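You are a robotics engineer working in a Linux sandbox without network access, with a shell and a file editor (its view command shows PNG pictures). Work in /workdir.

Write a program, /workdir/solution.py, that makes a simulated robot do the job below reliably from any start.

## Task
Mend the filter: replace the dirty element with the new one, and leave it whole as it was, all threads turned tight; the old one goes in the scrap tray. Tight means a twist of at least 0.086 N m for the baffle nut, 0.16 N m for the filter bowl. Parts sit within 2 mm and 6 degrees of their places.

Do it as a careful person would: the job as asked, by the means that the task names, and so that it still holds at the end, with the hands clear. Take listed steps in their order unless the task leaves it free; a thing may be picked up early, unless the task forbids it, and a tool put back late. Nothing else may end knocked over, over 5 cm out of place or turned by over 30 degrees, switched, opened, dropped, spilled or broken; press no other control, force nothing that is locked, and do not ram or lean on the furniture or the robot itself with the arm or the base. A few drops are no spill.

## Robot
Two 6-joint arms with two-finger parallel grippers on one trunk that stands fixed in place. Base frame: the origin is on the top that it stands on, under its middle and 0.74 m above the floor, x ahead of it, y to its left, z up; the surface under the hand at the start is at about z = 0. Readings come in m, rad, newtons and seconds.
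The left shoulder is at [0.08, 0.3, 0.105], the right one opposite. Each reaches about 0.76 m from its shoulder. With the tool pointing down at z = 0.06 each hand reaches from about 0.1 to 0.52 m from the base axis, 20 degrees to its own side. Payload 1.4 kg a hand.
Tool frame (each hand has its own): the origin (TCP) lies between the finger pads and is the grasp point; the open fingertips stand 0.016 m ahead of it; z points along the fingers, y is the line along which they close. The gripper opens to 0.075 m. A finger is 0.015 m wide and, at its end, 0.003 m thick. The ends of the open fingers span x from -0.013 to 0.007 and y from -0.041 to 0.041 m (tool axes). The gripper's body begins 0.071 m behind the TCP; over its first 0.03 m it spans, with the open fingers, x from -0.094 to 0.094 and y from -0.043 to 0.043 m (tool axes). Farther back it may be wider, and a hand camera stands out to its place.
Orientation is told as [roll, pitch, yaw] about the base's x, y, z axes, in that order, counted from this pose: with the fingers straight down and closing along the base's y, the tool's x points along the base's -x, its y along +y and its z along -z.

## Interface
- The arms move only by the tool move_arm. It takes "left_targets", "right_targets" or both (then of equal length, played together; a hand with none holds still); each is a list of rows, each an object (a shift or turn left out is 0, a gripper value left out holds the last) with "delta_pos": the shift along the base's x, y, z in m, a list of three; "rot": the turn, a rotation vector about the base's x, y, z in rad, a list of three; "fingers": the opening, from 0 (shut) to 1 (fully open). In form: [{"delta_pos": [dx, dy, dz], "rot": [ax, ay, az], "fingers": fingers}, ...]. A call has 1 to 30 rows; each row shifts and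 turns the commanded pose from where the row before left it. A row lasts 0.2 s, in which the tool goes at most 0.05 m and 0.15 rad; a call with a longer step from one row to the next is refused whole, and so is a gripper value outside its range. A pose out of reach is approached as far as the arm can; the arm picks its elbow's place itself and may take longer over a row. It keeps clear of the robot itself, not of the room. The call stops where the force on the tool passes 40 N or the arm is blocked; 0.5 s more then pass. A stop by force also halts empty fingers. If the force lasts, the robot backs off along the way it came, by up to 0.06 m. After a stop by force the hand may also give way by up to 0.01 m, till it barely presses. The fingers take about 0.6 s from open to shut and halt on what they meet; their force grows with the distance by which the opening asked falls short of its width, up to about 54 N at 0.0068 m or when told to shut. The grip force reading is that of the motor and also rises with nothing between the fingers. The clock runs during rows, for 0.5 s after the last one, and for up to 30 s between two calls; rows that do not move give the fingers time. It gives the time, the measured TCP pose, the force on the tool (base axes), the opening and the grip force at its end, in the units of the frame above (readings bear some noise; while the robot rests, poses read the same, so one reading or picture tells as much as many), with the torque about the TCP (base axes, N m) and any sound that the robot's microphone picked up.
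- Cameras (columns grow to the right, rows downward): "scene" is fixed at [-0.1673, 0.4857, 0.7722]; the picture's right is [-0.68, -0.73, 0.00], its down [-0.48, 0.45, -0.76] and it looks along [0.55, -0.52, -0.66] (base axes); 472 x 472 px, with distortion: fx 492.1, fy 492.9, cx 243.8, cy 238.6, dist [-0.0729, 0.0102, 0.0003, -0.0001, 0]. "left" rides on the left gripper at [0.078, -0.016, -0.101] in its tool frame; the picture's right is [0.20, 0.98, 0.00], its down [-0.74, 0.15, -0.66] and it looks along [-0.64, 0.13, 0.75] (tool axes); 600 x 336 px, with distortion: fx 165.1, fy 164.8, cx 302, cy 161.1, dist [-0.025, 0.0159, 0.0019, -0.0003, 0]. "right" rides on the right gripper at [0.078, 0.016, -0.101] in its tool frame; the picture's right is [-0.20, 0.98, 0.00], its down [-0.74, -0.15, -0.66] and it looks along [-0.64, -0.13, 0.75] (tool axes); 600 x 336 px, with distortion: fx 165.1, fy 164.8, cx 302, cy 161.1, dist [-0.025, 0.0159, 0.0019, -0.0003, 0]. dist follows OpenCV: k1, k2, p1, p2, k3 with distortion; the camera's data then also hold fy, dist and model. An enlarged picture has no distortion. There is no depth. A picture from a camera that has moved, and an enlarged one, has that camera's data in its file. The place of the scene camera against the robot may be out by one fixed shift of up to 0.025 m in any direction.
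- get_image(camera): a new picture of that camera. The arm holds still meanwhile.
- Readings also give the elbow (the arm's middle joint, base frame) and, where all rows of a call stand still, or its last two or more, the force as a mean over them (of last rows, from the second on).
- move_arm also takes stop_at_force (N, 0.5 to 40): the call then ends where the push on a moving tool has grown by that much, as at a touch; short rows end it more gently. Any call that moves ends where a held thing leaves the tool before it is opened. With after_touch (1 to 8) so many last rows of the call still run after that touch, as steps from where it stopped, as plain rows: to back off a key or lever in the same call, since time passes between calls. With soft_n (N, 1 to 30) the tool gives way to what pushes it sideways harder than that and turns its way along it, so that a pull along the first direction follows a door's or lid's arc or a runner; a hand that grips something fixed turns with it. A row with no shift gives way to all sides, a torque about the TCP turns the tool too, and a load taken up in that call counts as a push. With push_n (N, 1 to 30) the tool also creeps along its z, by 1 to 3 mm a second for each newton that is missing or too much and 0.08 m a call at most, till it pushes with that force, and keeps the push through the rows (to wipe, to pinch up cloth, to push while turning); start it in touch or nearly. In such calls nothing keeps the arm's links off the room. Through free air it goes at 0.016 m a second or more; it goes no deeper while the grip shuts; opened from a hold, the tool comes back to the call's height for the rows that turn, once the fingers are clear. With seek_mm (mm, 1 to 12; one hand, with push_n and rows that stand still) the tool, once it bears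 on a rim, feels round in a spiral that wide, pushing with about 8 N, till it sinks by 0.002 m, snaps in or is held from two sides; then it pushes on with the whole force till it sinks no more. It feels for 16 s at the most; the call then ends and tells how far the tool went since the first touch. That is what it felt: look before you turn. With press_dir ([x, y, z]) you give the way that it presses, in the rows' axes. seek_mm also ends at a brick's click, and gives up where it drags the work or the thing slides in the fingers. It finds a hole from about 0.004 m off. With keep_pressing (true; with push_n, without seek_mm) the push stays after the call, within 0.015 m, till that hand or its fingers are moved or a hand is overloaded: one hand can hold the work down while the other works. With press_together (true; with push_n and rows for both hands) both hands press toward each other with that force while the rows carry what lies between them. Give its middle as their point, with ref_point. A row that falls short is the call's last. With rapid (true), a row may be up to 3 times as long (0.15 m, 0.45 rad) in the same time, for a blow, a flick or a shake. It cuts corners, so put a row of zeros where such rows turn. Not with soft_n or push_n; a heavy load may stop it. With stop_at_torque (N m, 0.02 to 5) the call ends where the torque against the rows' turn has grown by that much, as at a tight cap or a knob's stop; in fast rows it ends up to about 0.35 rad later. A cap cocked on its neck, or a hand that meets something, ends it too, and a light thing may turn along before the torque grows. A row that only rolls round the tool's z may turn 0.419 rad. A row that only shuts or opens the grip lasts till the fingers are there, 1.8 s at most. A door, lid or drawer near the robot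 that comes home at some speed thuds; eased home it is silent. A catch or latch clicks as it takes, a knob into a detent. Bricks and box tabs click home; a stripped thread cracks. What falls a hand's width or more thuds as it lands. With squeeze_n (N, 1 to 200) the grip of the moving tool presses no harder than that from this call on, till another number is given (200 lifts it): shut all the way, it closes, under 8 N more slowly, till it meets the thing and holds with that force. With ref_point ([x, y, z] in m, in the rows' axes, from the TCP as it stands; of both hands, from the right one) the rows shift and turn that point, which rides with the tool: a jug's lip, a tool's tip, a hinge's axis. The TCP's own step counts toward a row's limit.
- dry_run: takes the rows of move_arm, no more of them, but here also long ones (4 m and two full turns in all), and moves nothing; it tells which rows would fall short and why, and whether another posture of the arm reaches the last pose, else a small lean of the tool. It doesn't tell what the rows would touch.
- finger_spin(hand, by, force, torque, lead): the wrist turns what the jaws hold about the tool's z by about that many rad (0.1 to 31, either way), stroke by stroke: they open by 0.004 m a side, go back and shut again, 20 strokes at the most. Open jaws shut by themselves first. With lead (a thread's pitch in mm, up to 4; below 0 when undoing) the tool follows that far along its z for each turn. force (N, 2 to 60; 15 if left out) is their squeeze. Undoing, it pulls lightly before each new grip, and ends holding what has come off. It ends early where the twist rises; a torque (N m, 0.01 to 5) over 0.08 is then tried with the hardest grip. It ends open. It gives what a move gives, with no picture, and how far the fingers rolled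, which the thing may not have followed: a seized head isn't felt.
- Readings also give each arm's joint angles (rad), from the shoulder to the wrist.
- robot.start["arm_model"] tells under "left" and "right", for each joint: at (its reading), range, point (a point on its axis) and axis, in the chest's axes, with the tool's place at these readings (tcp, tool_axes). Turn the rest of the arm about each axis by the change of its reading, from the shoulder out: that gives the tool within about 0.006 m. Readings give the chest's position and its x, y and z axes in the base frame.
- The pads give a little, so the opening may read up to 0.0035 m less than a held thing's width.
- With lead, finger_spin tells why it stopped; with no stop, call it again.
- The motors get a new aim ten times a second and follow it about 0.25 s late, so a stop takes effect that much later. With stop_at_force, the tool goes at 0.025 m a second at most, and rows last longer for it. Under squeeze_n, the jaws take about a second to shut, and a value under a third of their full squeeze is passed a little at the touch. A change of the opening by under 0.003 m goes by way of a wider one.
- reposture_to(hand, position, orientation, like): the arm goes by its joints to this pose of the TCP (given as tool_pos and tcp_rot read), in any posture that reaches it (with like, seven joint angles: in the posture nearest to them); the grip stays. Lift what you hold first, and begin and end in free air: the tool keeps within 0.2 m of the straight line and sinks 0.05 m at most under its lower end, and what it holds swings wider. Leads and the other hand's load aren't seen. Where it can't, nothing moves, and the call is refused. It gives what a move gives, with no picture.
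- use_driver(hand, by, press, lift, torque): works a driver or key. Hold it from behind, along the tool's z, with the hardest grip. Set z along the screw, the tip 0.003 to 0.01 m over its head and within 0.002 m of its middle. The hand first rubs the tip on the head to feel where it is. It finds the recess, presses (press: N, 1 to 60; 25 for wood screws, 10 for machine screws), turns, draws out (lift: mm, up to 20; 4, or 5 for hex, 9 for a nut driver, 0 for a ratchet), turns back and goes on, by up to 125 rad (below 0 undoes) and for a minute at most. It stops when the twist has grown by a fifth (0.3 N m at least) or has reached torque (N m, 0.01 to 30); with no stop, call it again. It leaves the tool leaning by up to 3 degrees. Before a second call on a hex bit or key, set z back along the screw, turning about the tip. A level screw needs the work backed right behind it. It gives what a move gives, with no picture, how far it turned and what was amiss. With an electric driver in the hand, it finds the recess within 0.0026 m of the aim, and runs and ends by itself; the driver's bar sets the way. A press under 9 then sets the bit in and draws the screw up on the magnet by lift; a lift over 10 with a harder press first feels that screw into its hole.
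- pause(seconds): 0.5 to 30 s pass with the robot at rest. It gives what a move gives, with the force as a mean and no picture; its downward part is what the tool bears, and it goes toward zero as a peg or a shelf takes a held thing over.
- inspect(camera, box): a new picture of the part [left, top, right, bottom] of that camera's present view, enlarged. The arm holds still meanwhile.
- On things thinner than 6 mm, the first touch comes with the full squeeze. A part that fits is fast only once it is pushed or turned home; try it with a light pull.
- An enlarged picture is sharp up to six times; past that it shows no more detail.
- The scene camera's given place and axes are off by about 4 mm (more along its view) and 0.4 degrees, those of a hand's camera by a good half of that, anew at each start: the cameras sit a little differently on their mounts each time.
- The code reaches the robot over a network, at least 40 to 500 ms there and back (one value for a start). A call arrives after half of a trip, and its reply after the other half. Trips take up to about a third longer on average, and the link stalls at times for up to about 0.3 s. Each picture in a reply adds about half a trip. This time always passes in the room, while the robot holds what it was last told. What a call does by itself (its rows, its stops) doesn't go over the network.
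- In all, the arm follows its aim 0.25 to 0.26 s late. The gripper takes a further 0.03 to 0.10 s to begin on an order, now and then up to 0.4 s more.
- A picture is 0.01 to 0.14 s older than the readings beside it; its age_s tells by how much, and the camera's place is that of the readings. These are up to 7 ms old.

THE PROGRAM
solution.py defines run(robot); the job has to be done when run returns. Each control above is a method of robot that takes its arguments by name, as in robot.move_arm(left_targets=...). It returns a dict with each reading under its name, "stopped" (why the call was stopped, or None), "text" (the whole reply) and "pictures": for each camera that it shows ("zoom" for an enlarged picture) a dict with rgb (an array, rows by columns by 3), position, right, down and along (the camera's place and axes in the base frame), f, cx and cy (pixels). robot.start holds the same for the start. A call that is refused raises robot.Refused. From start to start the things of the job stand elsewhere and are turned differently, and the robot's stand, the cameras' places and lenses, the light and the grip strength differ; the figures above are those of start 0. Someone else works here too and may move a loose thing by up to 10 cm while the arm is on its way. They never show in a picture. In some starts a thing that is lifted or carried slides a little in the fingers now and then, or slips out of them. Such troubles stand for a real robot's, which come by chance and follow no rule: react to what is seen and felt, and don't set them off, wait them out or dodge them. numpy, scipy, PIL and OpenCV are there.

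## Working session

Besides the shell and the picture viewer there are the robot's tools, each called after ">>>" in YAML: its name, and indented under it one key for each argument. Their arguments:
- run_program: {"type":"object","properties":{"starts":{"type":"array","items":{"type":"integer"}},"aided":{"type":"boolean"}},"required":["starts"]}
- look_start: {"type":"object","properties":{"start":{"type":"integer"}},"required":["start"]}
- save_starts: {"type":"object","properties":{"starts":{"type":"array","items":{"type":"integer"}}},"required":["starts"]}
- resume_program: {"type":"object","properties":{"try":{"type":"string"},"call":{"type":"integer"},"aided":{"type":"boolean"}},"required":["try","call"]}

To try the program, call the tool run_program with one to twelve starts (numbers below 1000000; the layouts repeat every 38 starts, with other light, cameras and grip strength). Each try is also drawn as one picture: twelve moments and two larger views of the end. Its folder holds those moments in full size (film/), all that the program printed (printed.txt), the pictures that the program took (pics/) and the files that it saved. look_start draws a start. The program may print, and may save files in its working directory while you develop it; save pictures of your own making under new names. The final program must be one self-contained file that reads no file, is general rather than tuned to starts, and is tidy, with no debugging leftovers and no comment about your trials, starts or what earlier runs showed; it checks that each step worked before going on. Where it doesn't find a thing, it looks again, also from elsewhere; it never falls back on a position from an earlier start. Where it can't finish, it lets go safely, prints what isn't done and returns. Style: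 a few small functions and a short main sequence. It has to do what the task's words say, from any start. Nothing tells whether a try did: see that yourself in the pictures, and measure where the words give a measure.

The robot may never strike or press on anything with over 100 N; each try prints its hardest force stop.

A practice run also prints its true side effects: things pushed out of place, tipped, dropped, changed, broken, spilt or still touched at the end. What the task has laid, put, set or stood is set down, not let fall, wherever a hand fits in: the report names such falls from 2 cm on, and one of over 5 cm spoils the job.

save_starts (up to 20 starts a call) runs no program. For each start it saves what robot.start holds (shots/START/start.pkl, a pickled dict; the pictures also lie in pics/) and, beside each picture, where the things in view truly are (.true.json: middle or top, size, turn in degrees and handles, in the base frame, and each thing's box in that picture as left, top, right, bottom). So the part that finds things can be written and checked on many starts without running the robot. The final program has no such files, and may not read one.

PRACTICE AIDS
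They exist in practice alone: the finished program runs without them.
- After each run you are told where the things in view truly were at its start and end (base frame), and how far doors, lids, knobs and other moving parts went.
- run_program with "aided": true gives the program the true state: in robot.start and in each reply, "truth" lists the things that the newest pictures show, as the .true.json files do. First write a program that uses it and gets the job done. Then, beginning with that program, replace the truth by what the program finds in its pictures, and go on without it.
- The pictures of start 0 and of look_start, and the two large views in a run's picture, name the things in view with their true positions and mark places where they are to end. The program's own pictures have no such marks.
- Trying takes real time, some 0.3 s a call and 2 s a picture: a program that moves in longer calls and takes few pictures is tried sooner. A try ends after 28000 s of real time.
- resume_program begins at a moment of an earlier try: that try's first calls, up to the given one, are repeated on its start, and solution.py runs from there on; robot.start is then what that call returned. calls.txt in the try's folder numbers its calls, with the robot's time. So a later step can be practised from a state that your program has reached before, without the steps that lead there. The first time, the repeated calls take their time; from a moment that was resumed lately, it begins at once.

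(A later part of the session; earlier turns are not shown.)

>>> run_program:
  starts: [12,14,11,29,18,19,21,23,24,27,28,32]
  aided: true

```text
start 12: the program ran to its end; ended at 375 s after 316 calls; force stops 0; side effects: none; picture: runs/023_start12/film.png
truly, at the start (base frame, m): new element middle [0.138, -0.249, 0.014], turned 176.0 degrees; baffle nut middle [0.268, -0.375, 0.091], turned -90.0 degrees; filter bowl middle [0.268, -0.375, 0.086], turned -90.0 degrees; bowl guard middle [0.268, -0.375, 0.074], turned -90.0 degrees; dirty element middle [0.268, -0.375, 0.068], turned -90.0 degrees; scrap tray top [0.119, -0.486, 0.004], turned 141.0 degrees; signal tower leaflet middle [0.537, 0.185, 0.133], turned -90.0 degrees; air filter leaflet middle [0.458, -0.431, 0.133], turned -93.0 degrees; buzzer middle [0.318, 0.06, 0.014], turned 90.0 degrees; scrap tray middle [0.119, -0.486, 0.015], turned -39.0 degrees; red lens middle [0.198, 0.08, 0.029], turned 90.0 degrees; green lens middle [0.228, -0.005, 0.029], turned 90.0 degrees
truly, at the end (base frame, m): new element middle [0.138, -0.249, 0.014], turned 176.0 degrees; baffle nut middle [0.219, -0.12, 0.009], turned -114.0 degrees; filter bowl middle [0.298, -0.197, 0.042], turned -8.0 degrees; bowl guard middle [0.28, -0.501, 0.03], turned -114.0 degrees; air filter leaflet middle [0.458, -0.431, 0.133], turned -93.0 degrees; red lens middle [0.198, 0.08, 0.029], turned 90.0 degrees; scrap tray middle [0.119, -0.486, 0.015], turned -39.0 degrees; buzzer middle [0.318, 0.06, 0.014], turned 90.0 degrees; signal tower leaflet middle [0.537, 0.185, 0.133], turned -90.0 degrees; green lens middle [0.228, -0.005, 0.029], turned 90.0 degrees
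/workdir/runs/023_start12
Setback with the new element: the hand has no room or does not reach
Setback with the new element: the hand has no room or does not reach
Setback with the new element: the hand has no room or does not reach
Setback with the new element: the hand has no room or does not reach
Setback with the new element: the hand has no room or does not reach
Setback with the new element: the hand has no room or does not reach
FAILED Setback('too many setbacks with the new element') t 373 call 316

start 14: the program ran to its end; ended at 610 s after 422 calls; force stops 0; side effects: wj guard is still touched; picture: runs/023_start14/film.png
truly, at the start (base frame, m): new element middle [0.193, 0.085, 0.014], turned -23.0 degrees; baffle nut middle [0.268, 0.075, 0.091], turned -90.0 degrees; filter bowl middle [0.268, 0.075, 0.086], turned -90.0 degrees; bowl guard middle [0.268, 0.075, 0.074], turned -90.0 degrees; scrap tray top [0.196, -0.049, 0.004], turned -8.0 degrees; air filter leaflet middle [0.511, 0.159, 0.133], turned -88.0 degrees; green lens middle [0.228, 0.445, 0.029], turned 90.0 degrees; buzzer middle [0.318, 0.51, 0.014], turned 90.0 degrees; red lens middle [0.198, 0.53, 0.029], turned 90.0 degrees; scrap tray middle [0.196, -0.049, 0.015], turned 172.0 degrees; signal tower leaflet middle [0.537, 0.635, 0.133], turned -90.0 degrees
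truly, at the end (base frame, m): new element middle [0.268, 0.075, 0.068], turned -46.0 degrees; baffle nut middle [0.268, 0.075, 0.091], turned -61.0 degrees; filter bowl middle [0.268, 0.075, 0.086], turned 57.0 degrees; bowl guard middle [0.268, 0.07, 0.156], turned -92.0 degrees; dirty element middle [0.196, -0.049, 0.018], turned -113.0 degrees; scrap tray top [0.196, -0.049, 0.004], turned -8.0 degrees; scrap tray middle [0.196, -0.049, 0.015], turned 172.0 degrees; air filter leaflet middle [0.511, 0.159, 0.133], turned -88.0 degrees; green lens middle [0.228, 0.445, 0.029], turned 90.0 degrees
/workdir/runs/023_start14
Setback with the new element: the hand has no room or does not reach
Setback with the bowl guard: dropped on purpose
Setback with the bowl guard: the hand has no room or does not reach
Setback with the bowl guard: the hand has no room or does not reach
Setback with the bowl guard: the hand has no room or does not reach
Setback with the bowl guard: the hand has no room or does not reach
Setback with the bowl guard: the hand has no room or does not reach
FAILED Setback('too many setbacks with the bowl guard') t 609 call 422

start 11: the program ran to its end; ended at 603 s after 382 calls; force stops 0; side effects: none; picture: runs/023_start11/film.png
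truly, at the start (base frame, m): new element middle [0.209, -0.253, 0.014], turned -58.0 degrees; baffle nut middle [0.268, -0.375, 0.091], turned -90.0 degrees; filter bowl middle [0.268, -0.375, 0.086], turned -90.0 degrees; bowl guard middle [0.268, -0.375, 0.074], turned -90.0 degrees; dirty element middle [0.268, -0.375, 0.068], turned -90.0 degrees; scrap tray top [0.186, -0.456, 0.004], turned -62.0 degrees; air filter leaflet middle [0.446, -0.37, 0.133], turned -80.0 degrees; signal tower leaflet middle [0.537, 0.185, 0.133], turned -90.0 degrees; scrap tray middle [0.186, -0.456, 0.015], turned 118.0 degrees; buzzer middle [0.318, 0.06, 0.014], turned 90.0 degrees; red lens middle [0.198, 0.08, 0.029], turned 90.0 degrees; green lens middle [0.228, -0.005, 0.029], turned 90.0 degrees
truly, at the end (base frame, m): new element middle [0.268, -0.375, 0.068], turned -154.0 degrees; baffle nut middle [0.268, -0.375, 0.091], turned -53.0 degrees; filter bowl middle [0.268, -0.375, 0.086], turned 57.0 degrees; bowl guard middle [0.268, -0.375, 0.074], turned -90.0 degrees; dirty element middle [0.184, -0.463, 0.018], turned -39.0 degrees; scrap tray top [0.186, -0.457, 0.004], turned -62.0 degrees; air filter leaflet middle [0.446, -0.37, 0.133], turned -80.0 degrees; scrap tray middle [0.186, -0.457, 0.015], turned 118.0 degrees; buzzer middle [0.318, 0.06, 0.014], turned 90.0 degrees; signal tower leaflet middle [0.537, 0.185, 0.133], turned -90.0 degrees; green lens middle [0.228, -0.005, 0.029], turned 90.0 degrees
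/workdir/runs/023_start11
Setback with the baffle nut: dropped on purpose
DONE t 602 calls 382

start 29: the program ran to its end; ended at 564 s after 345 calls; force stops 0; side effects: none; picture: runs/023_start29/film.png
truly, at the start (base frame, m): new element middle [0.126, -0.127, 0.014], turned 143.0 degrees; baffle nut middle [0.218, -0.325, 0.091], turned -90.0 degrees; filter bowl middle [0.218, -0.325, 0.086], turned -90.0 degrees; bowl guard middle [0.218, -0.325, 0.074], turned -90.0 degrees; dirty element middle [0.218, -0.325, 0.068], turned -90.0 degrees; scrap tray top [0.303, -0.34, 0.004], turned -101.0 degrees; signal tower leaflet middle [0.487, 0.235, 0.133], turned -90.0 degrees; scrap tray middle [0.303, -0.34, 0.015], turned 79.0 degrees; air filter leaflet middle [0.47, -0.303, 0.133], turned -88.0 degrees; buzzer middle [0.268, 0.11, 0.014], turned 90.0 degrees; red lens middle [0.148, 0.13, 0.029], turned 90.0 degrees; green lens middle [0.178, 0.045, 0.029], turned 90.0 degrees
truly, at the end (base frame, m): new element middle [0.218, -0.325, 0.068], turned 143.0 degrees; baffle nut middle [0.218, -0.325, 0.091], turned -56.0 degrees; filter bowl middle [0.218, -0.325, 0.086], turned 71.0 degrees; bowl guard middle [0.218, -0.325, 0.074], turned -85.0 degrees; dirty element middle [0.294, -0.336, 0.018], turned -159.0 degrees; scrap tray top [0.303, -0.34, 0.004], turned -101.0 degrees; scrap tray middle [0.303, -0.34, 0.015], turned 79.0 degrees; air filter leaflet middle [0.47, -0.303, 0.133], turned -88.0 degrees; red lens middle [0.148, 0.13, 0.029], turned 90.0 degrees; buzzer middle [0.268, 0.11, 0.014], turned 90.0 degrees; signal tower leaflet middle [0.487, 0.235, 0.133], turned -90.0 degrees; green lens middle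 [0.178, 0.045, 0.029], turned 90.0 degrees
/workdir/runs/023_start29
Setback with the filter bowl: dropped on purpose
DONE t 564 calls 345

start 18: the program ran to its end; ended at 754 s after 467 calls; force stops 0; side effects: none; picture: runs/023_start18/film.png
truly, at the start (base frame, m): new element middle [0.176, 0.067, 0.014], turned -140.0 degrees; baffle nut middle [0.268, 0.075, 0.091], turned -90.0 degrees; filter bowl middle [0.268, 0.075, 0.086], turned -90.0 degrees; bowl guard middle [0.268, 0.075, 0.074], turned -90.0 degrees; dirty element middle [0.268, 0.075, 0.068], turned -90.0 degrees; scrap tray top [0.176, -0.055, 0.004], turned 68.0 degrees; green lens middle [0.228, 0.445, 0.029], turned 90.0 degrees; buzzer middle [0.318, 0.51, 0.014], turned 90.0 degrees; air filter leaflet middle [0.448, -0.002, 0.133], turned -85.0 degrees; scrap tray middle [0.176, -0.055, 0.015], turned -112.0 degrees; signal tower leaflet middle [0.537, 0.635, 0.133], turned -90.0 degrees
truly, at the end (base frame, m): new element middle [0.267, 0.075, 0.068], turned -45.0 degrees; baffle nut middle [0.268, 0.075, 0.091], turned -68.0 degrees; filter bowl middle [0.268, 0.075, 0.086], turned 57.0 degrees; bowl guard middle [0.268, 0.075, 0.074], turned -71.0 degrees; dirty element middle [0.199, -0.078, 0.018], turned -103.0 degrees; scrap tray top [0.189, -0.062, 0.004], turned 65.0 degrees; green lens middle [0.228, 0.445, 0.029], turned 90.0 degrees; scrap tray middle [0.189, -0.062, 0.015], turned -115.0 degrees; air filter leaflet middle [0.448, -0.002, 0.133], turned -85.0 degrees; signal tower leaflet middle [0.537, 0.635, 0.133], turned -90.0 degrees
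/workdir/runs/023_start18
Setback with the bowl guard: dropped on purpose
Setback with the new element: dropped on purpose
DONE t 754 calls 467

start 19: the program ran to its end; ended at 803 s after 443 calls; force stops 0; side effects: none; picture: runs/023_start19/film.png
truly, at the start (base frame, m): new element middle [0.367, 0.162, 0.014], turned 31.0 degrees; baffle nut middle [0.368, 0.075, 0.091], turned -90.0 degrees; filter bowl middle [0.368, 0.075, 0.086], turned -90.0 degrees; bowl guard middle [0.368, 0.075, 0.074], turned -90.0 degrees; dirty element middle [0.368, 0.075, 0.068], turned -90.0 degrees; scrap tray top [0.25, -0.09, 0.004], turned 118.0 degrees; green lens middle [0.328, 0.445, 0.029], turned 90.0 degrees; air filter leaflet middle [0.525, 0.129, 0.133], turned -94.0 degrees; buzzer middle [0.418, 0.51, 0.014], turned 90.0 degrees; red lens middle [0.298, 0.53, 0.029], turned 90.0 degrees; scrap tray middle [0.25, -0.09, 0.015], turned -62.0 degrees; signal tower leaflet middle [0.637, 0.635, 0.133], turned -90.0 degrees
truly, at the end (base frame, m): new element middle [0.368, 0.075, 0.068], turned 72.0 degrees; baffle nut middle [0.368, 0.075, 0.091], turned -57.0 degrees; filter bowl middle [0.368, 0.075, 0.086], turned 12.0 degrees; bowl guard middle [0.368, 0.075, 0.074], turned -90.0 degrees; dirty element middle [0.25, -0.089, 0.018], turned 156.0 degrees; scrap tray top [0.25, -0.09, 0.004], turned 118.0 degrees; green lens middle [0.328, 0.445, 0.029], turned 90.0 degrees; scrap tray middle [0.25, -0.09, 0.015], turned -62.0 degrees; red lens middle [0.298, 0.53, 0.029], turned 90.0 degrees; buzzer middle [0.418, 0.51, 0.014], turned 90.0 degrees; air filter leaflet middle [0.525, 0.129, 0.133], turned -94.0 degrees
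/workdir/runs/023_start19
Setback with the filter bowl: dropped on purpose
Setback with the baffle nut: dropped on purpose
DONE t 803 calls 443

start 21: the program ran to its end; ended at 736 s after 449 calls; force stops 1, the hardest at 40 N; side effects: none; picture: runs/023_start21/film.png
truly, at the start (base frame, m): new element middle [0.308, -0.168, 0.014], turned -39.0 degrees; baffle nut middle [0.268, -0.275, 0.091], turned -90.0 degrees; filter bowl middle [0.268, -0.275, 0.086], turned -90.0 degrees; bowl guard middle [0.268, -0.275, 0.074], turned -90.0 degrees; dirty element middle [0.268, -0.275, 0.068], turned -90.0 degrees; scrap tray top [0.351, -0.457, 0.004], turned 85.0 degrees; signal tower leaflet middle [0.537, 0.285, 0.133], turned -90.0 degrees; buzzer middle [0.318, 0.16, 0.014], turned 90.0 degrees; scrap tray middle [0.351, -0.457, 0.015], turned -95.0 degrees; air filter leaflet middle [0.471, -0.167, 0.133], turned -94.0 degrees; red lens middle [0.198, 0.18, 0.029], turned 90.0 degrees; green lens middle [0.228, 0.095, 0.029], turned 90.0 degrees
truly, at the end (base frame, m): new element middle [0.267, -0.275, 0.068], turned 48.0 degrees; baffle nut middle [0.268, -0.275, 0.091], turned -33.0 degrees; filter bowl middle [0.268, -0.275, 0.086], turned 56.0 degrees; bowl guard middle [0.268, -0.275, 0.074], turned -91.0 degrees; dirty element middle [0.352, -0.455, 0.018], turned -106.0 degrees; scrap tray top [0.351, -0.457, 0.004], turned 85.0 degrees; red lens middle [0.198, 0.18, 0.029], turned 90.0 degrees; buzzer middle [0.318, 0.16, 0.014], turned 90.0 degrees; scrap tray middle [0.351, -0.457, 0.015], turned -95.0 degrees; green lens middle [0.228, 0.095, 0.029], turned 90.0 degrees; air filter leaflet middle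 [0.471, -0.167, 0.133], turned -94.0 degrees; signal tower leaflet middle [0.537, 0.285, 0.133], turned -90.0 degrees
/workdir/runs/023_start21
Setback with the baffle nut: dropped on purpose
Setback with the new element: the hand has no room or does not reach
Setback with the filter bowl: dropped on purpose
Setback with the filter bowl: stopped in row 3 (right hand): the force on the tool passed its limit at 40 N (the readings are from after the stop); the commanded pose is now the measured one
DONE t 736 calls 449

start 23: the program ran to its end; ended at 596 s after 407 calls; force stops 0; side effects: none; picture: runs/023_start23/film.png
truly, at the start (base frame, m): new element middle [0.276, -0.464, 0.014], turned -5.0 degrees; baffle nut middle [0.268, -0.325, 0.091], turned -90.0 degrees; filter bowl middle [0.268, -0.325, 0.086], turned -90.0 degrees; bowl guard middle [0.268, -0.325, 0.074], turned -90.0 degrees; dirty element middle [0.268, -0.325, 0.068], turned -90.0 degrees; scrap tray top [0.162, -0.455, 0.004], turned 94.0 degrees; air filter leaflet middle [0.483, -0.277, 0.133], turned -92.0 degrees; signal tower leaflet middle [0.537, 0.235, 0.133], turned -90.0 degrees; buzzer middle [0.318, 0.11, 0.014], turned 90.0 degrees; red lens middle [0.198, 0.13, 0.029], turned 90.0 degrees; green lens middle [0.228, 0.045, 0.029], turned 90.0 degrees; scrap tray middle [0.162, -0.455, 0.015], turned -86.0 degrees
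truly, at the end (base frame, m): new element middle [0.268, -0.324, 0.068], turned 26.0 degrees; baffle nut middle [0.268, -0.325, 0.091], turned -61.0 degrees; filter bowl middle [0.268, -0.325, 0.086], turned 60.0 degrees; bowl guard middle [0.268, -0.325, 0.074], turned -59.0 degrees; dirty element middle [0.164, -0.451, 0.018], turned -106.0 degrees; scrap tray top [0.162, -0.456, 0.004], turned 94.0 degrees; red lens middle [0.198, 0.13, 0.029], turned 90.0 degrees; air filter leaflet middle [0.483, -0.277, 0.133], turned -92.0 degrees; scrap tray middle [0.162, -0.456, 0.015], turned -86.0 degrees; buzzer middle [0.318, 0.11, 0.014], turned 90.0 degrees; signal tower leaflet middle [0.537, 0.235, 0.133], turned -90.0 degrees; green lens middle [0.228, 0.045, 0.029], turned 90.0 degrees
/workdir/runs/023_start23
Setback with the dirty element: dropped on purpose
Setback with the bowl guard: dropped on purpose
DONE t 596 calls 407

start 24: the program ran to its end; ended at 1006 s after 550 calls; force stops 0; side effects: none; picture: runs/023_start24/film.png
truly, at the start (base frame, m): new element middle [0.177, 0.071, 0.014], turned 115.0 degrees; baffle nut middle [0.268, 0.075, 0.091], turned -90.0 degrees; filter bowl middle [0.268, 0.075, 0.086], turned -90.0 degrees; bowl guard middle [0.268, 0.075, 0.074], turned -90.0 degrees; scrap tray top [0.279, -0.088, 0.004], turned 127.0 degrees; air filter leaflet middle [0.481, 0.147, 0.133], turned -97.0 degrees; green lens middle [0.228, 0.445, 0.029], turned 90.0 degrees; buzzer middle [0.318, 0.51, 0.014], turned 90.0 degrees; scrap tray middle [0.279, -0.088, 0.015], turned -53.0 degrees; red lens middle [0.198, 0.53, 0.029], turned 90.0 degrees; signal tower leaflet middle [0.537, 0.635,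 0.133], turned -90.0 degrees
truly, at the end (base frame, m): new element middle [0.268, 0.075, 0.068], turned -172.0 degrees; baffle nut middle [0.268, 0.075, 0.091], turned -18.0 degrees; filter bowl middle [0.101, -0.051, 0.042], turned -77.0 degrees; bowl guard middle [0.303, 0.203, 0.03], turned -65.0 degrees; dirty element middle [0.278, -0.089, 0.018], turned -2.0 degrees; scrap tray top [0.279, -0.088, 0.004], turned 127.0 degrees; air filter leaflet middle [0.481, 0.147, 0.133], turned -97.0 degrees; green lens middle [0.228, 0.445, 0.029], turned 90.0 degrees; scrap tray middle [0.279, -0.088, 0.015], turned -53.0 degrees; buzzer middle [0.318, 0.51, 0.014], turned 90.0 degrees; red lens middle [0.198, 0.53, 0.029], turned 90.0 degrees
/workdir/runs/023_start24
Setback with the baffle nut: dropped on purpose
Setback with the new element: dropped on purpose
Setback with the filter bowl: the hand has no room or does not reach
Setback with the filter bowl: the filter bowl is not to be seen
Setback with the filter bowl: the filter bowl is not to be seen
Setback with the filter bowl: the filter bowl is not to be seen
Setback with the filter bowl: the filter bowl is not to be seen
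Setback with the filter bowl: the filter bowl is not to be seen
FAILED Setback('too many setbacks with the filter bowl') t 1006 call 550

start 27: the program ran to its end; ended at 585 s after 463 calls; force stops 0; side effects: none; picture: runs/023_start27/film.png
truly, at the start (base frame, m): new element middle [0.234, 0.037, 0.014], turned 14.0 degrees; baffle nut middle [0.368, 0.075, 0.091], turned -90.0 degrees; filter bowl middle [0.368, 0.075, 0.086], turned -90.0 degrees; bowl guard middle [0.368, 0.075, 0.074], turned -90.0 degrees; dirty element middle [0.368, 0.075, 0.068], turned -90.0 degrees; scrap tray top [0.267, -0.071, 0.004], turned 55.0 degrees; green lens middle [0.328, 0.445, 0.029], turned 90.0 degrees; buzzer middle [0.418, 0.51, 0.014], turned 90.0 degrees; red lens middle [0.298, 0.53, 0.029], turned 90.0 degrees; scrap tray middle [0.267, -0.071, 0.015], turned -125.0 degrees; air filter leaflet middle [0.569, 0.012, 0.133], turned -106.0 degrees; signal tower leaflet middle [0.637, 0.635, 0.133], turned -90.0 degrees
truly, at the end (base frame, m): new element middle [0.236, 0.031, 0.012], turned -12.0 degrees; baffle nut middle [0.321, 0.253, 0.009], turned -162.0 degrees; filter bowl middle [0.188, 0.089, 0.022], turned 41.0 degrees; bowl guard middle [0.278, 0.153, 0.03], turned -87.0 degrees; dirty element middle [0.268, -0.072, 0.018], turned -116.0 degrees; scrap tray top [0.267, -0.071, 0.004], turned 55.0 degrees; green lens middle [0.328, 0.445, 0.029], turned 90.0 degrees; scrap tray middle [0.267, -0.071, 0.015], turned -125.0 degrees; red lens middle [0.298, 0.53, 0.029], turned 90.0 degrees; buzzer middle [0.418, 0.51, 0.014], turned 90.0 degrees; air filter leaflet middle [0.569, 0.012, 0.133], turned -106.0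 degrees
/workdir/runs/023_start27
Setback with the filter bowl: the filter bowl is not to be seen
Setback with the filter bowl: the filter bowl is not to be seen
Setback with the filter bowl: the filter bowl is not to be seen
Setback with the new element: the hand has no room or does not reach
Setback with the new element: the hand has no room or does not reach
Setback with the new element: dropped on purpose
Setback with the new element: the hand has no room or does not reach
Setback with the new element: the hand has no room or does not reach
Setback with the new element: the hand has no room or does not reach
FAILED Setback('too many setbacks with the new element') t 585 call 463

start 28: the program ran to its end; ended at 218 s after 162 calls; force stops 0; side effects: wj bowl is still touched; picture: runs/023_start28/film.png
truly, at the start (base frame, m): new element middle [0.237, 0.139, 0.014], turned 119.0 degrees; baffle nut middle [0.318, 0.025, 0.091], turned -90.0 degrees; filter bowl middle [0.318, 0.025, 0.086], turned -90.0 degrees; bowl guard middle [0.318, 0.025, 0.074], turned -90.0 degrees; dirty element middle [0.318, 0.025, 0.068], turned -90.0 degrees; scrap tray top [0.253, -0.1, 0.004], turned 78.0 degrees; green lens middle [0.278, 0.395, 0.029], turned 90.0 degrees; buzzer middle [0.368, 0.46, 0.014], turned 90.0 degrees; red lens middle [0.248, 0.48, 0.029], turned 90.0 degrees; scrap tray middle [0.253, -0.1, 0.015], turned -102.0 degrees; air filter leaflet middle [0.524, 0.07, 0.133], turned -79.0 degrees; signal tower leaflet middle [0.587, 0.585, 0.133], turned -90.0 degrees
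truly, at the end (base frame, m): new element middle [0.237, 0.139, 0.014], turned 119.0 degrees; baffle nut middle [0.318, 0.025, 0.091], turned -90.0 degrees; filter bowl middle [0.318, 0.025, 0.089], turned 60.0 degrees; bowl guard middle [0.224, 0.101, 0.03], turned -94.0 degrees; dirty element middle [0.318, 0.025, 0.068], turned -90.0 degrees; scrap tray top [0.253, -0.1, 0.004], turned 78.0 degrees; scrap tray middle [0.253, -0.1, 0.015], turned -102.0 degrees; air filter leaflet middle [0.524, 0.07, 0.133], turned -79.0 degrees; green lens middle [0.278, 0.395, 0.029], turned 90.0 degrees; buzzer middle [0.368, 0.46, 0.014], turned 90.0 degrees
/workdir/runs/023_start28
Setback with the filter bowl: dropped on purpose
Setback with the filter bowl: stopped in row 9 (left hand): the held thing left the tool; the commanded pose is now the measured one
Setback with the filter bowl: stopped in row 9 (left hand): the held thing left the tool; the commanded pose is now the measured one
Setback with the filter bowl: stopped in row 11 (left hand): the held thing left the tool; the commanded pose is now the measured one
Setback with the filter bowl: stopped in row 11 (left hand): the held thing left the tool; the commanded pose is now the measured one
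Setback with the filter bowl: stopped in row 11 (left hand): the held thing left the tool; the commanded pose is now the measured one
FAILED Setback('too many setbacks with the filter bowl') t 218 call 162

start 32: the program ran to its end; ended at 401 s after 240 calls; force stops 0; side effects: none; picture: runs/023_start32/film.png
truly, at the start (base frame, m): new element middle [0.353, -0.418, 0.014], turned 111.0 degrees; baffle nut middle [0.368, -0.325, 0.091], turned -90.0 degrees; filter bowl middle [0.368, -0.325, 0.086], turned -90.0 degrees; bowl guard middle [0.368, -0.325, 0.074], turned -90.0 degrees; scrap tray top [0.321, -0.177, 0.004], turned 3.0 degrees; air filter leaflet middle [0.528, -0.273, 0.133], turned -96.0 degrees; scrap tray middle [0.321, -0.177, 0.015], turned -177.0 degrees; red lens middle [0.298, 0.13, 0.029], turned 90.0 degrees; buzzer middle [0.418, 0.11, 0.014], turned 90.0 degrees; signal tower leaflet middle [0.637, 0.235, 0.133], turned -90.0 degrees; green lens middle [0.328, 0.045, 0.029], turned 90.0 degrees
truly, at the end (base frame, m): new element middle [0.309, -0.469, 0.012], turned 139.0 degrees; filter bowl middle [0.24, -0.324, 0.042], turned -52.0 degrees; bowl guard middle [0.256, -0.481, 0.03], turned -127.0 degrees; dirty element middle [0.318, -0.176, 0.018], turned 8.0 degrees; scrap tray top [0.321, -0.177, 0.004], turned 3.0 degrees; air filter leaflet middle [0.528, -0.273, 0.133], turned -96.0 degrees; scrap tray middle [0.321, -0.177, 0.015], turned -177.0 degrees; red lens middle [0.298, 0.13, 0.029], turned 90.0 degrees; buzzer middle [0.418, 0.11, 0.014], turned 90.0 degrees; green lens middle [0.328, 0.045, 0.029], turned 90.0 degrees; signal tower leaflet middle [0.637, 0.235, 0.133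], turned -90.0 degrees
/workdir/runs/023_start32
Setback with the new element: dropped on purpose
Setback with the new element: the hand has no room or does not reach
Setback with the new element: the hand has no room or does not reach
Setback with the new element: the hand has no room or does not reach
Setback with the new element: the hand has no room or does not reach
Setback with the new element: the hand has no room or does not reach
FAILED Setback('too many setbacks with the new element') t 399 call 240
```

```bash
cd /workdir; sh() { grep -v "fit \|stroke\|comes_off\|let_go\|search  " runs/023_start$1/log.txt | sed 's/ F \[[^]]*\] Mz [-0-9.]*//; s/ gap [0-9.]*//' | cut -c1-170; }; for s in 27; do echo == $s; sh $s | grep -A22 -m1 -B8 "SETBACK"; done; echo == 28; sh 28 | grep -A16 DROPPED; echo == 32;  sh 32 | grep -A10 DROPPED; echo == 14;  sh 14 | grep -A12 DROPPED; grep -h "SHORT" runs/023_*/log.txt | cut -c1-200 | head
```

```text
== 27
[126 162] travel  tcp [230.9, 414.8, 193.2] roll 1.94 lean 10 
[128 167] travel  tcp [208.0, 490.1, 199.6] roll -0.15 lean 11 
[130 167] measure filter bowl False  est [214.3, 70.3, 63.5] lean 0.0 true ([0.197, 0.073, 0.022], -141.0, 90, 130)
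[131 167] measure filter bowl False  est [214.3, 70.3, 63.5] lean 0.0 true ([0.197, 0.073, 0.022], -141.0, 90, 131)
[132 172] travel  tcp [142.1, 480.3, 192.4] roll 1.64 lean 10 
[134 176] travel  tcp [154.2, 131.0, 192.5] roll -0.56 lean 11 
[136 176] measure filter bowl False  est [214.3, 70.3, 63.5] lean 0.0 true ([0.197, 0.073, 0.022], -141.0, 90, 136)
[137 182] travel  tcp [295.2, 260.4, 193.4] roll 1.93 lean 9 
[137 182] SETBACK in search the filter bowl is not to be seen tcp [295.2, 260.4, 193.4] roll 1.93 lean 9
[137 182] free_hand  tcp [295.2, 260.4, 193.4] roll 1.93 lean 9 
[138 186] travel  tcp [368.4, 78.3, 175.3] roll -0.00 lean 17 
[140 186] height_on_filter filter bowl   est None lean 0.0 true ([0.197, 0.073, 0.022], -141.0, 90, 140) z None
[142 186] measure filter bowl False  est None lean 0.0 true ([0.197, 0.073, 0.022], -141.0, 90, 142)
[143 186] measure filter bowl False  est None lean 0.0 true ([0.197, 0.073, 0.022], -141.0, 90, 143)
[144 191] travel  tcp [289.3, 263.5, 198.3] roll 1.94 lean 10 
[146 191] measure filter bowl False  est None lean 0.0 true ([0.197, 0.073, 0.022], -141.0, 90, 146)
[147 195] travel  tcp [255.0, 307.7, 192.9] roll 0.54 lean 11 
[149 198] travel  tcp [297.8, 349.7, 201.6] roll -0.86 lean 11 
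[151 198] measure filter bowl False  est None lean 0.0 true ([0.197, 0.073, 0.022], -141.0, 90, 151)
[152 200] travel  tcp [242.4, 194.5, 196.5] roll -0.86 lean 12 
[154 200] measure filter bowl False  est None lean 0.0 true ([0.197, 0.073, 0.022], -141.0, 90, 154)
[155 205] travel  tcp [213.7, 119.9, 196.9] roll 1.23 lean 10 
[157 205] measure filter bowl False  est None lean 0.0 true ([0.197, 0.073, 0.022], -141.0, 90, 157)
[158 205] measure filter bowl False  est None lean 0.0 true ([0.197, 0.073, 0.022], -141.0, 90, 158)
[159 205] measure filter bowl False  est None lean 0.0 true ([0.197, 0.073, 0.022], -141.0, 90, 159)
[160 210] travel  tcp [227.0, 419.4, 197.6] roll 1.94 lean 11 
[162 214] travel  tcp [212.5, 487.6, 196.8] roll -0.16 lean 10 
[164 214] measure filter bowl False  est None lean 0.0 true ([0.197, 0.073, 0.022], -141.0, 90, 164)
[165 214] measure filter bowl False  est None lean 0.0 true ([0.197, 0.073, 0.022], -141.0, 90, 165)
[166 219] travel  tcp [140.5, 480.1, 194.9] roll 1.65 lean 11 
[168 224] travel  tcp [152.7, 131.2, 194.3] roll -0.56 lean 11 
== 28
[102 136] DROPPED filter bowl
[102 136] SETBACK in travel dropped on purpose tcp [314.0, 23.2, 147.6] roll 1.90 lean 0 foot-axis [-0.3, 0.6, 113.4]
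[104 139] free_hand  tcp [319.1, 17.4, 189.7] roll 1.89 lean 6 
[105 142] travel  tcp [312.4, 26.5, 168.8] roll 0.00 lean 17 
[107 142] height_on_filter filter bowl   est None lean 0.0 true ([0.318, 0.025, 0.089], 60.0, 0, 107) z 0.04700209656004908
[109 147] travel  tcp [317.5, 26.2, 159.7] roll -1.90 lean 0 
[113 152] grip filter bowl  tcp [316.5, 27.2, 79.9] roll -1.90 lean 0 foot-axis [0.0, -0.0, 47.0] 
[114 154]   STOP stopped in row 9 (left hand): the held thing left the tool; the commanded pose is now the measured one
[116 157] free_hand  tcp [319.5, 4.9, 119.5] roll -0.38 lean 6 
[117 158] travel  tcp [316.1, 26.6, 168.6] roll -0.01 lean 17 
[119 158] height_on_filter filter bowl   est None lean 0.0 true ([0.318, 0.025, 0.089], 62.0, 0, 119) z 0.046194696173263335
[121 163] travel  tcp [315.0, 29.3, 155.4] roll -1.90 lean 1 
[125 167] grip filter bowl  tcp [315.6, 26.9, 78.9] roll -1.90 lean 0 foot-axis [0.0, -0.0, 46.2] 
[126 170]   STOP stopped in row 9 (left hand): the held thing left the tool; the commanded pose is now the measured one
[128 172] free_hand  tcp [319.3, 5.4, 120.4] roll -0.34 lean 5 
[129 174] travel  tcp [315.1, 25.1, 167.9] roll -0.01 lean 17 
[131 174] height_on_filter filter bowl   est None lean 0.0 true ([0.318, 0.025, 0.089], 62.0, 0, 131) z 0.04636899264668533
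== 32
[213 381] DROPPED new element
[213 381] SETBACK in travel dropped on purpose tcp [370.0, -324.3, 122.9] roll 0.00 lean 17 foot-axis [-0.6, -1.6, 99.9]
[215 384] free_hand  tcp [369.6, -324.2, 161.6] roll -0.01 lean 17 
[216 385] travel  tcp [372.2, -322.5, 170.6] roll -0.00 lean 17 
[218 385] height_on_filter new element   est None lean 0.0 true ([0.309, -0.469, 0.012], 139.0, 90, 218) z None
[220 385] measure new element True  est [313.4, -468.0, 11.1] lean 1.6 true ([0.309, -0.469, 0.012], 139.0, 90, 220)
[220 385] SETBACK in pick_up the hand has no room or does not reach tcp [372.1, -323.9, 170.6] roll -0.00 lean 17
[220 385] free_hand  tcp [372.1, -323.9, 170.6] roll -0.00 lean 17 
[221 388] travel  tcp [373.2, -321.8, 170.8] roll 0.00 lean 17 
[223 388] height_on_filter new element   est None lean 1.6 true ([0.309, -0.469, 0.012], 139.0, 90, 223) z None
[225 388] measure new element True  est [313.7, -468.3, 11.1] lean 1.6 true ([0.309, -0.469, 0.012], 139.0, 90, 225)
== 14
[375 570] DROPPED bowl guard
[375 570] SETBACK in travel dropped on purpose tcp [315.2, 164.5, 190.8] roll 0.34 lean 17 foot-axis [52.4, 91.9, 146.8]
[377 572] travel  tcp [318.4, 179.4, 91.2] roll 0.42 lean 18 foot-axis [55.9, 106.3, 47.2] 
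[390 588] measure bowl guard False  est [323.6, 179.7, 26.1] lean 0.0 true ([0.328, 0.183, 0.086], -70.0, 3, 390)
[392 588] measure bowl guard False  est [323.6, 179.7, 26.1] lean 0.0 true ([0.328, 0.183, 0.086], -70.0, 3, 392)
[393 588] measure bowl guard False  est [323.6, 179.7, 26.1] lean 0.0 true ([0.328, 0.183, 0.087], -70.0, 4, 393)
[394 588] measure bowl guard False  est [323.6, 179.7, 26.1] lean 0.0 true ([0.328, 0.183, 0.087], -70.0, 3, 394)
[395 594] travel  tcp [291.9, 254.4, 198.7] roll 2.30 lean 10 
[397 594] measure bowl guard True  est [502.9, 180.6, 26.1] lean 1.6 true ([0.298, 0.257, 0.188], 37.0, 22, 397)
[397 594] set_down  tcp [291.9, 254.4, 198.7] roll 2.30 lean 10 
[397 594] free_hand  tcp [291.9, 254.4, 198.7] roll 2.30 lean 10 
[398 600] travel  tcp [266.0, 70.2, 170.3] roll -0.01 lean 17 
[400 600] height_on_filter bowl guard   est None lean 1.6 true ([0.269, 0.068, 0.158], -93.0, 4, 400) z None
```

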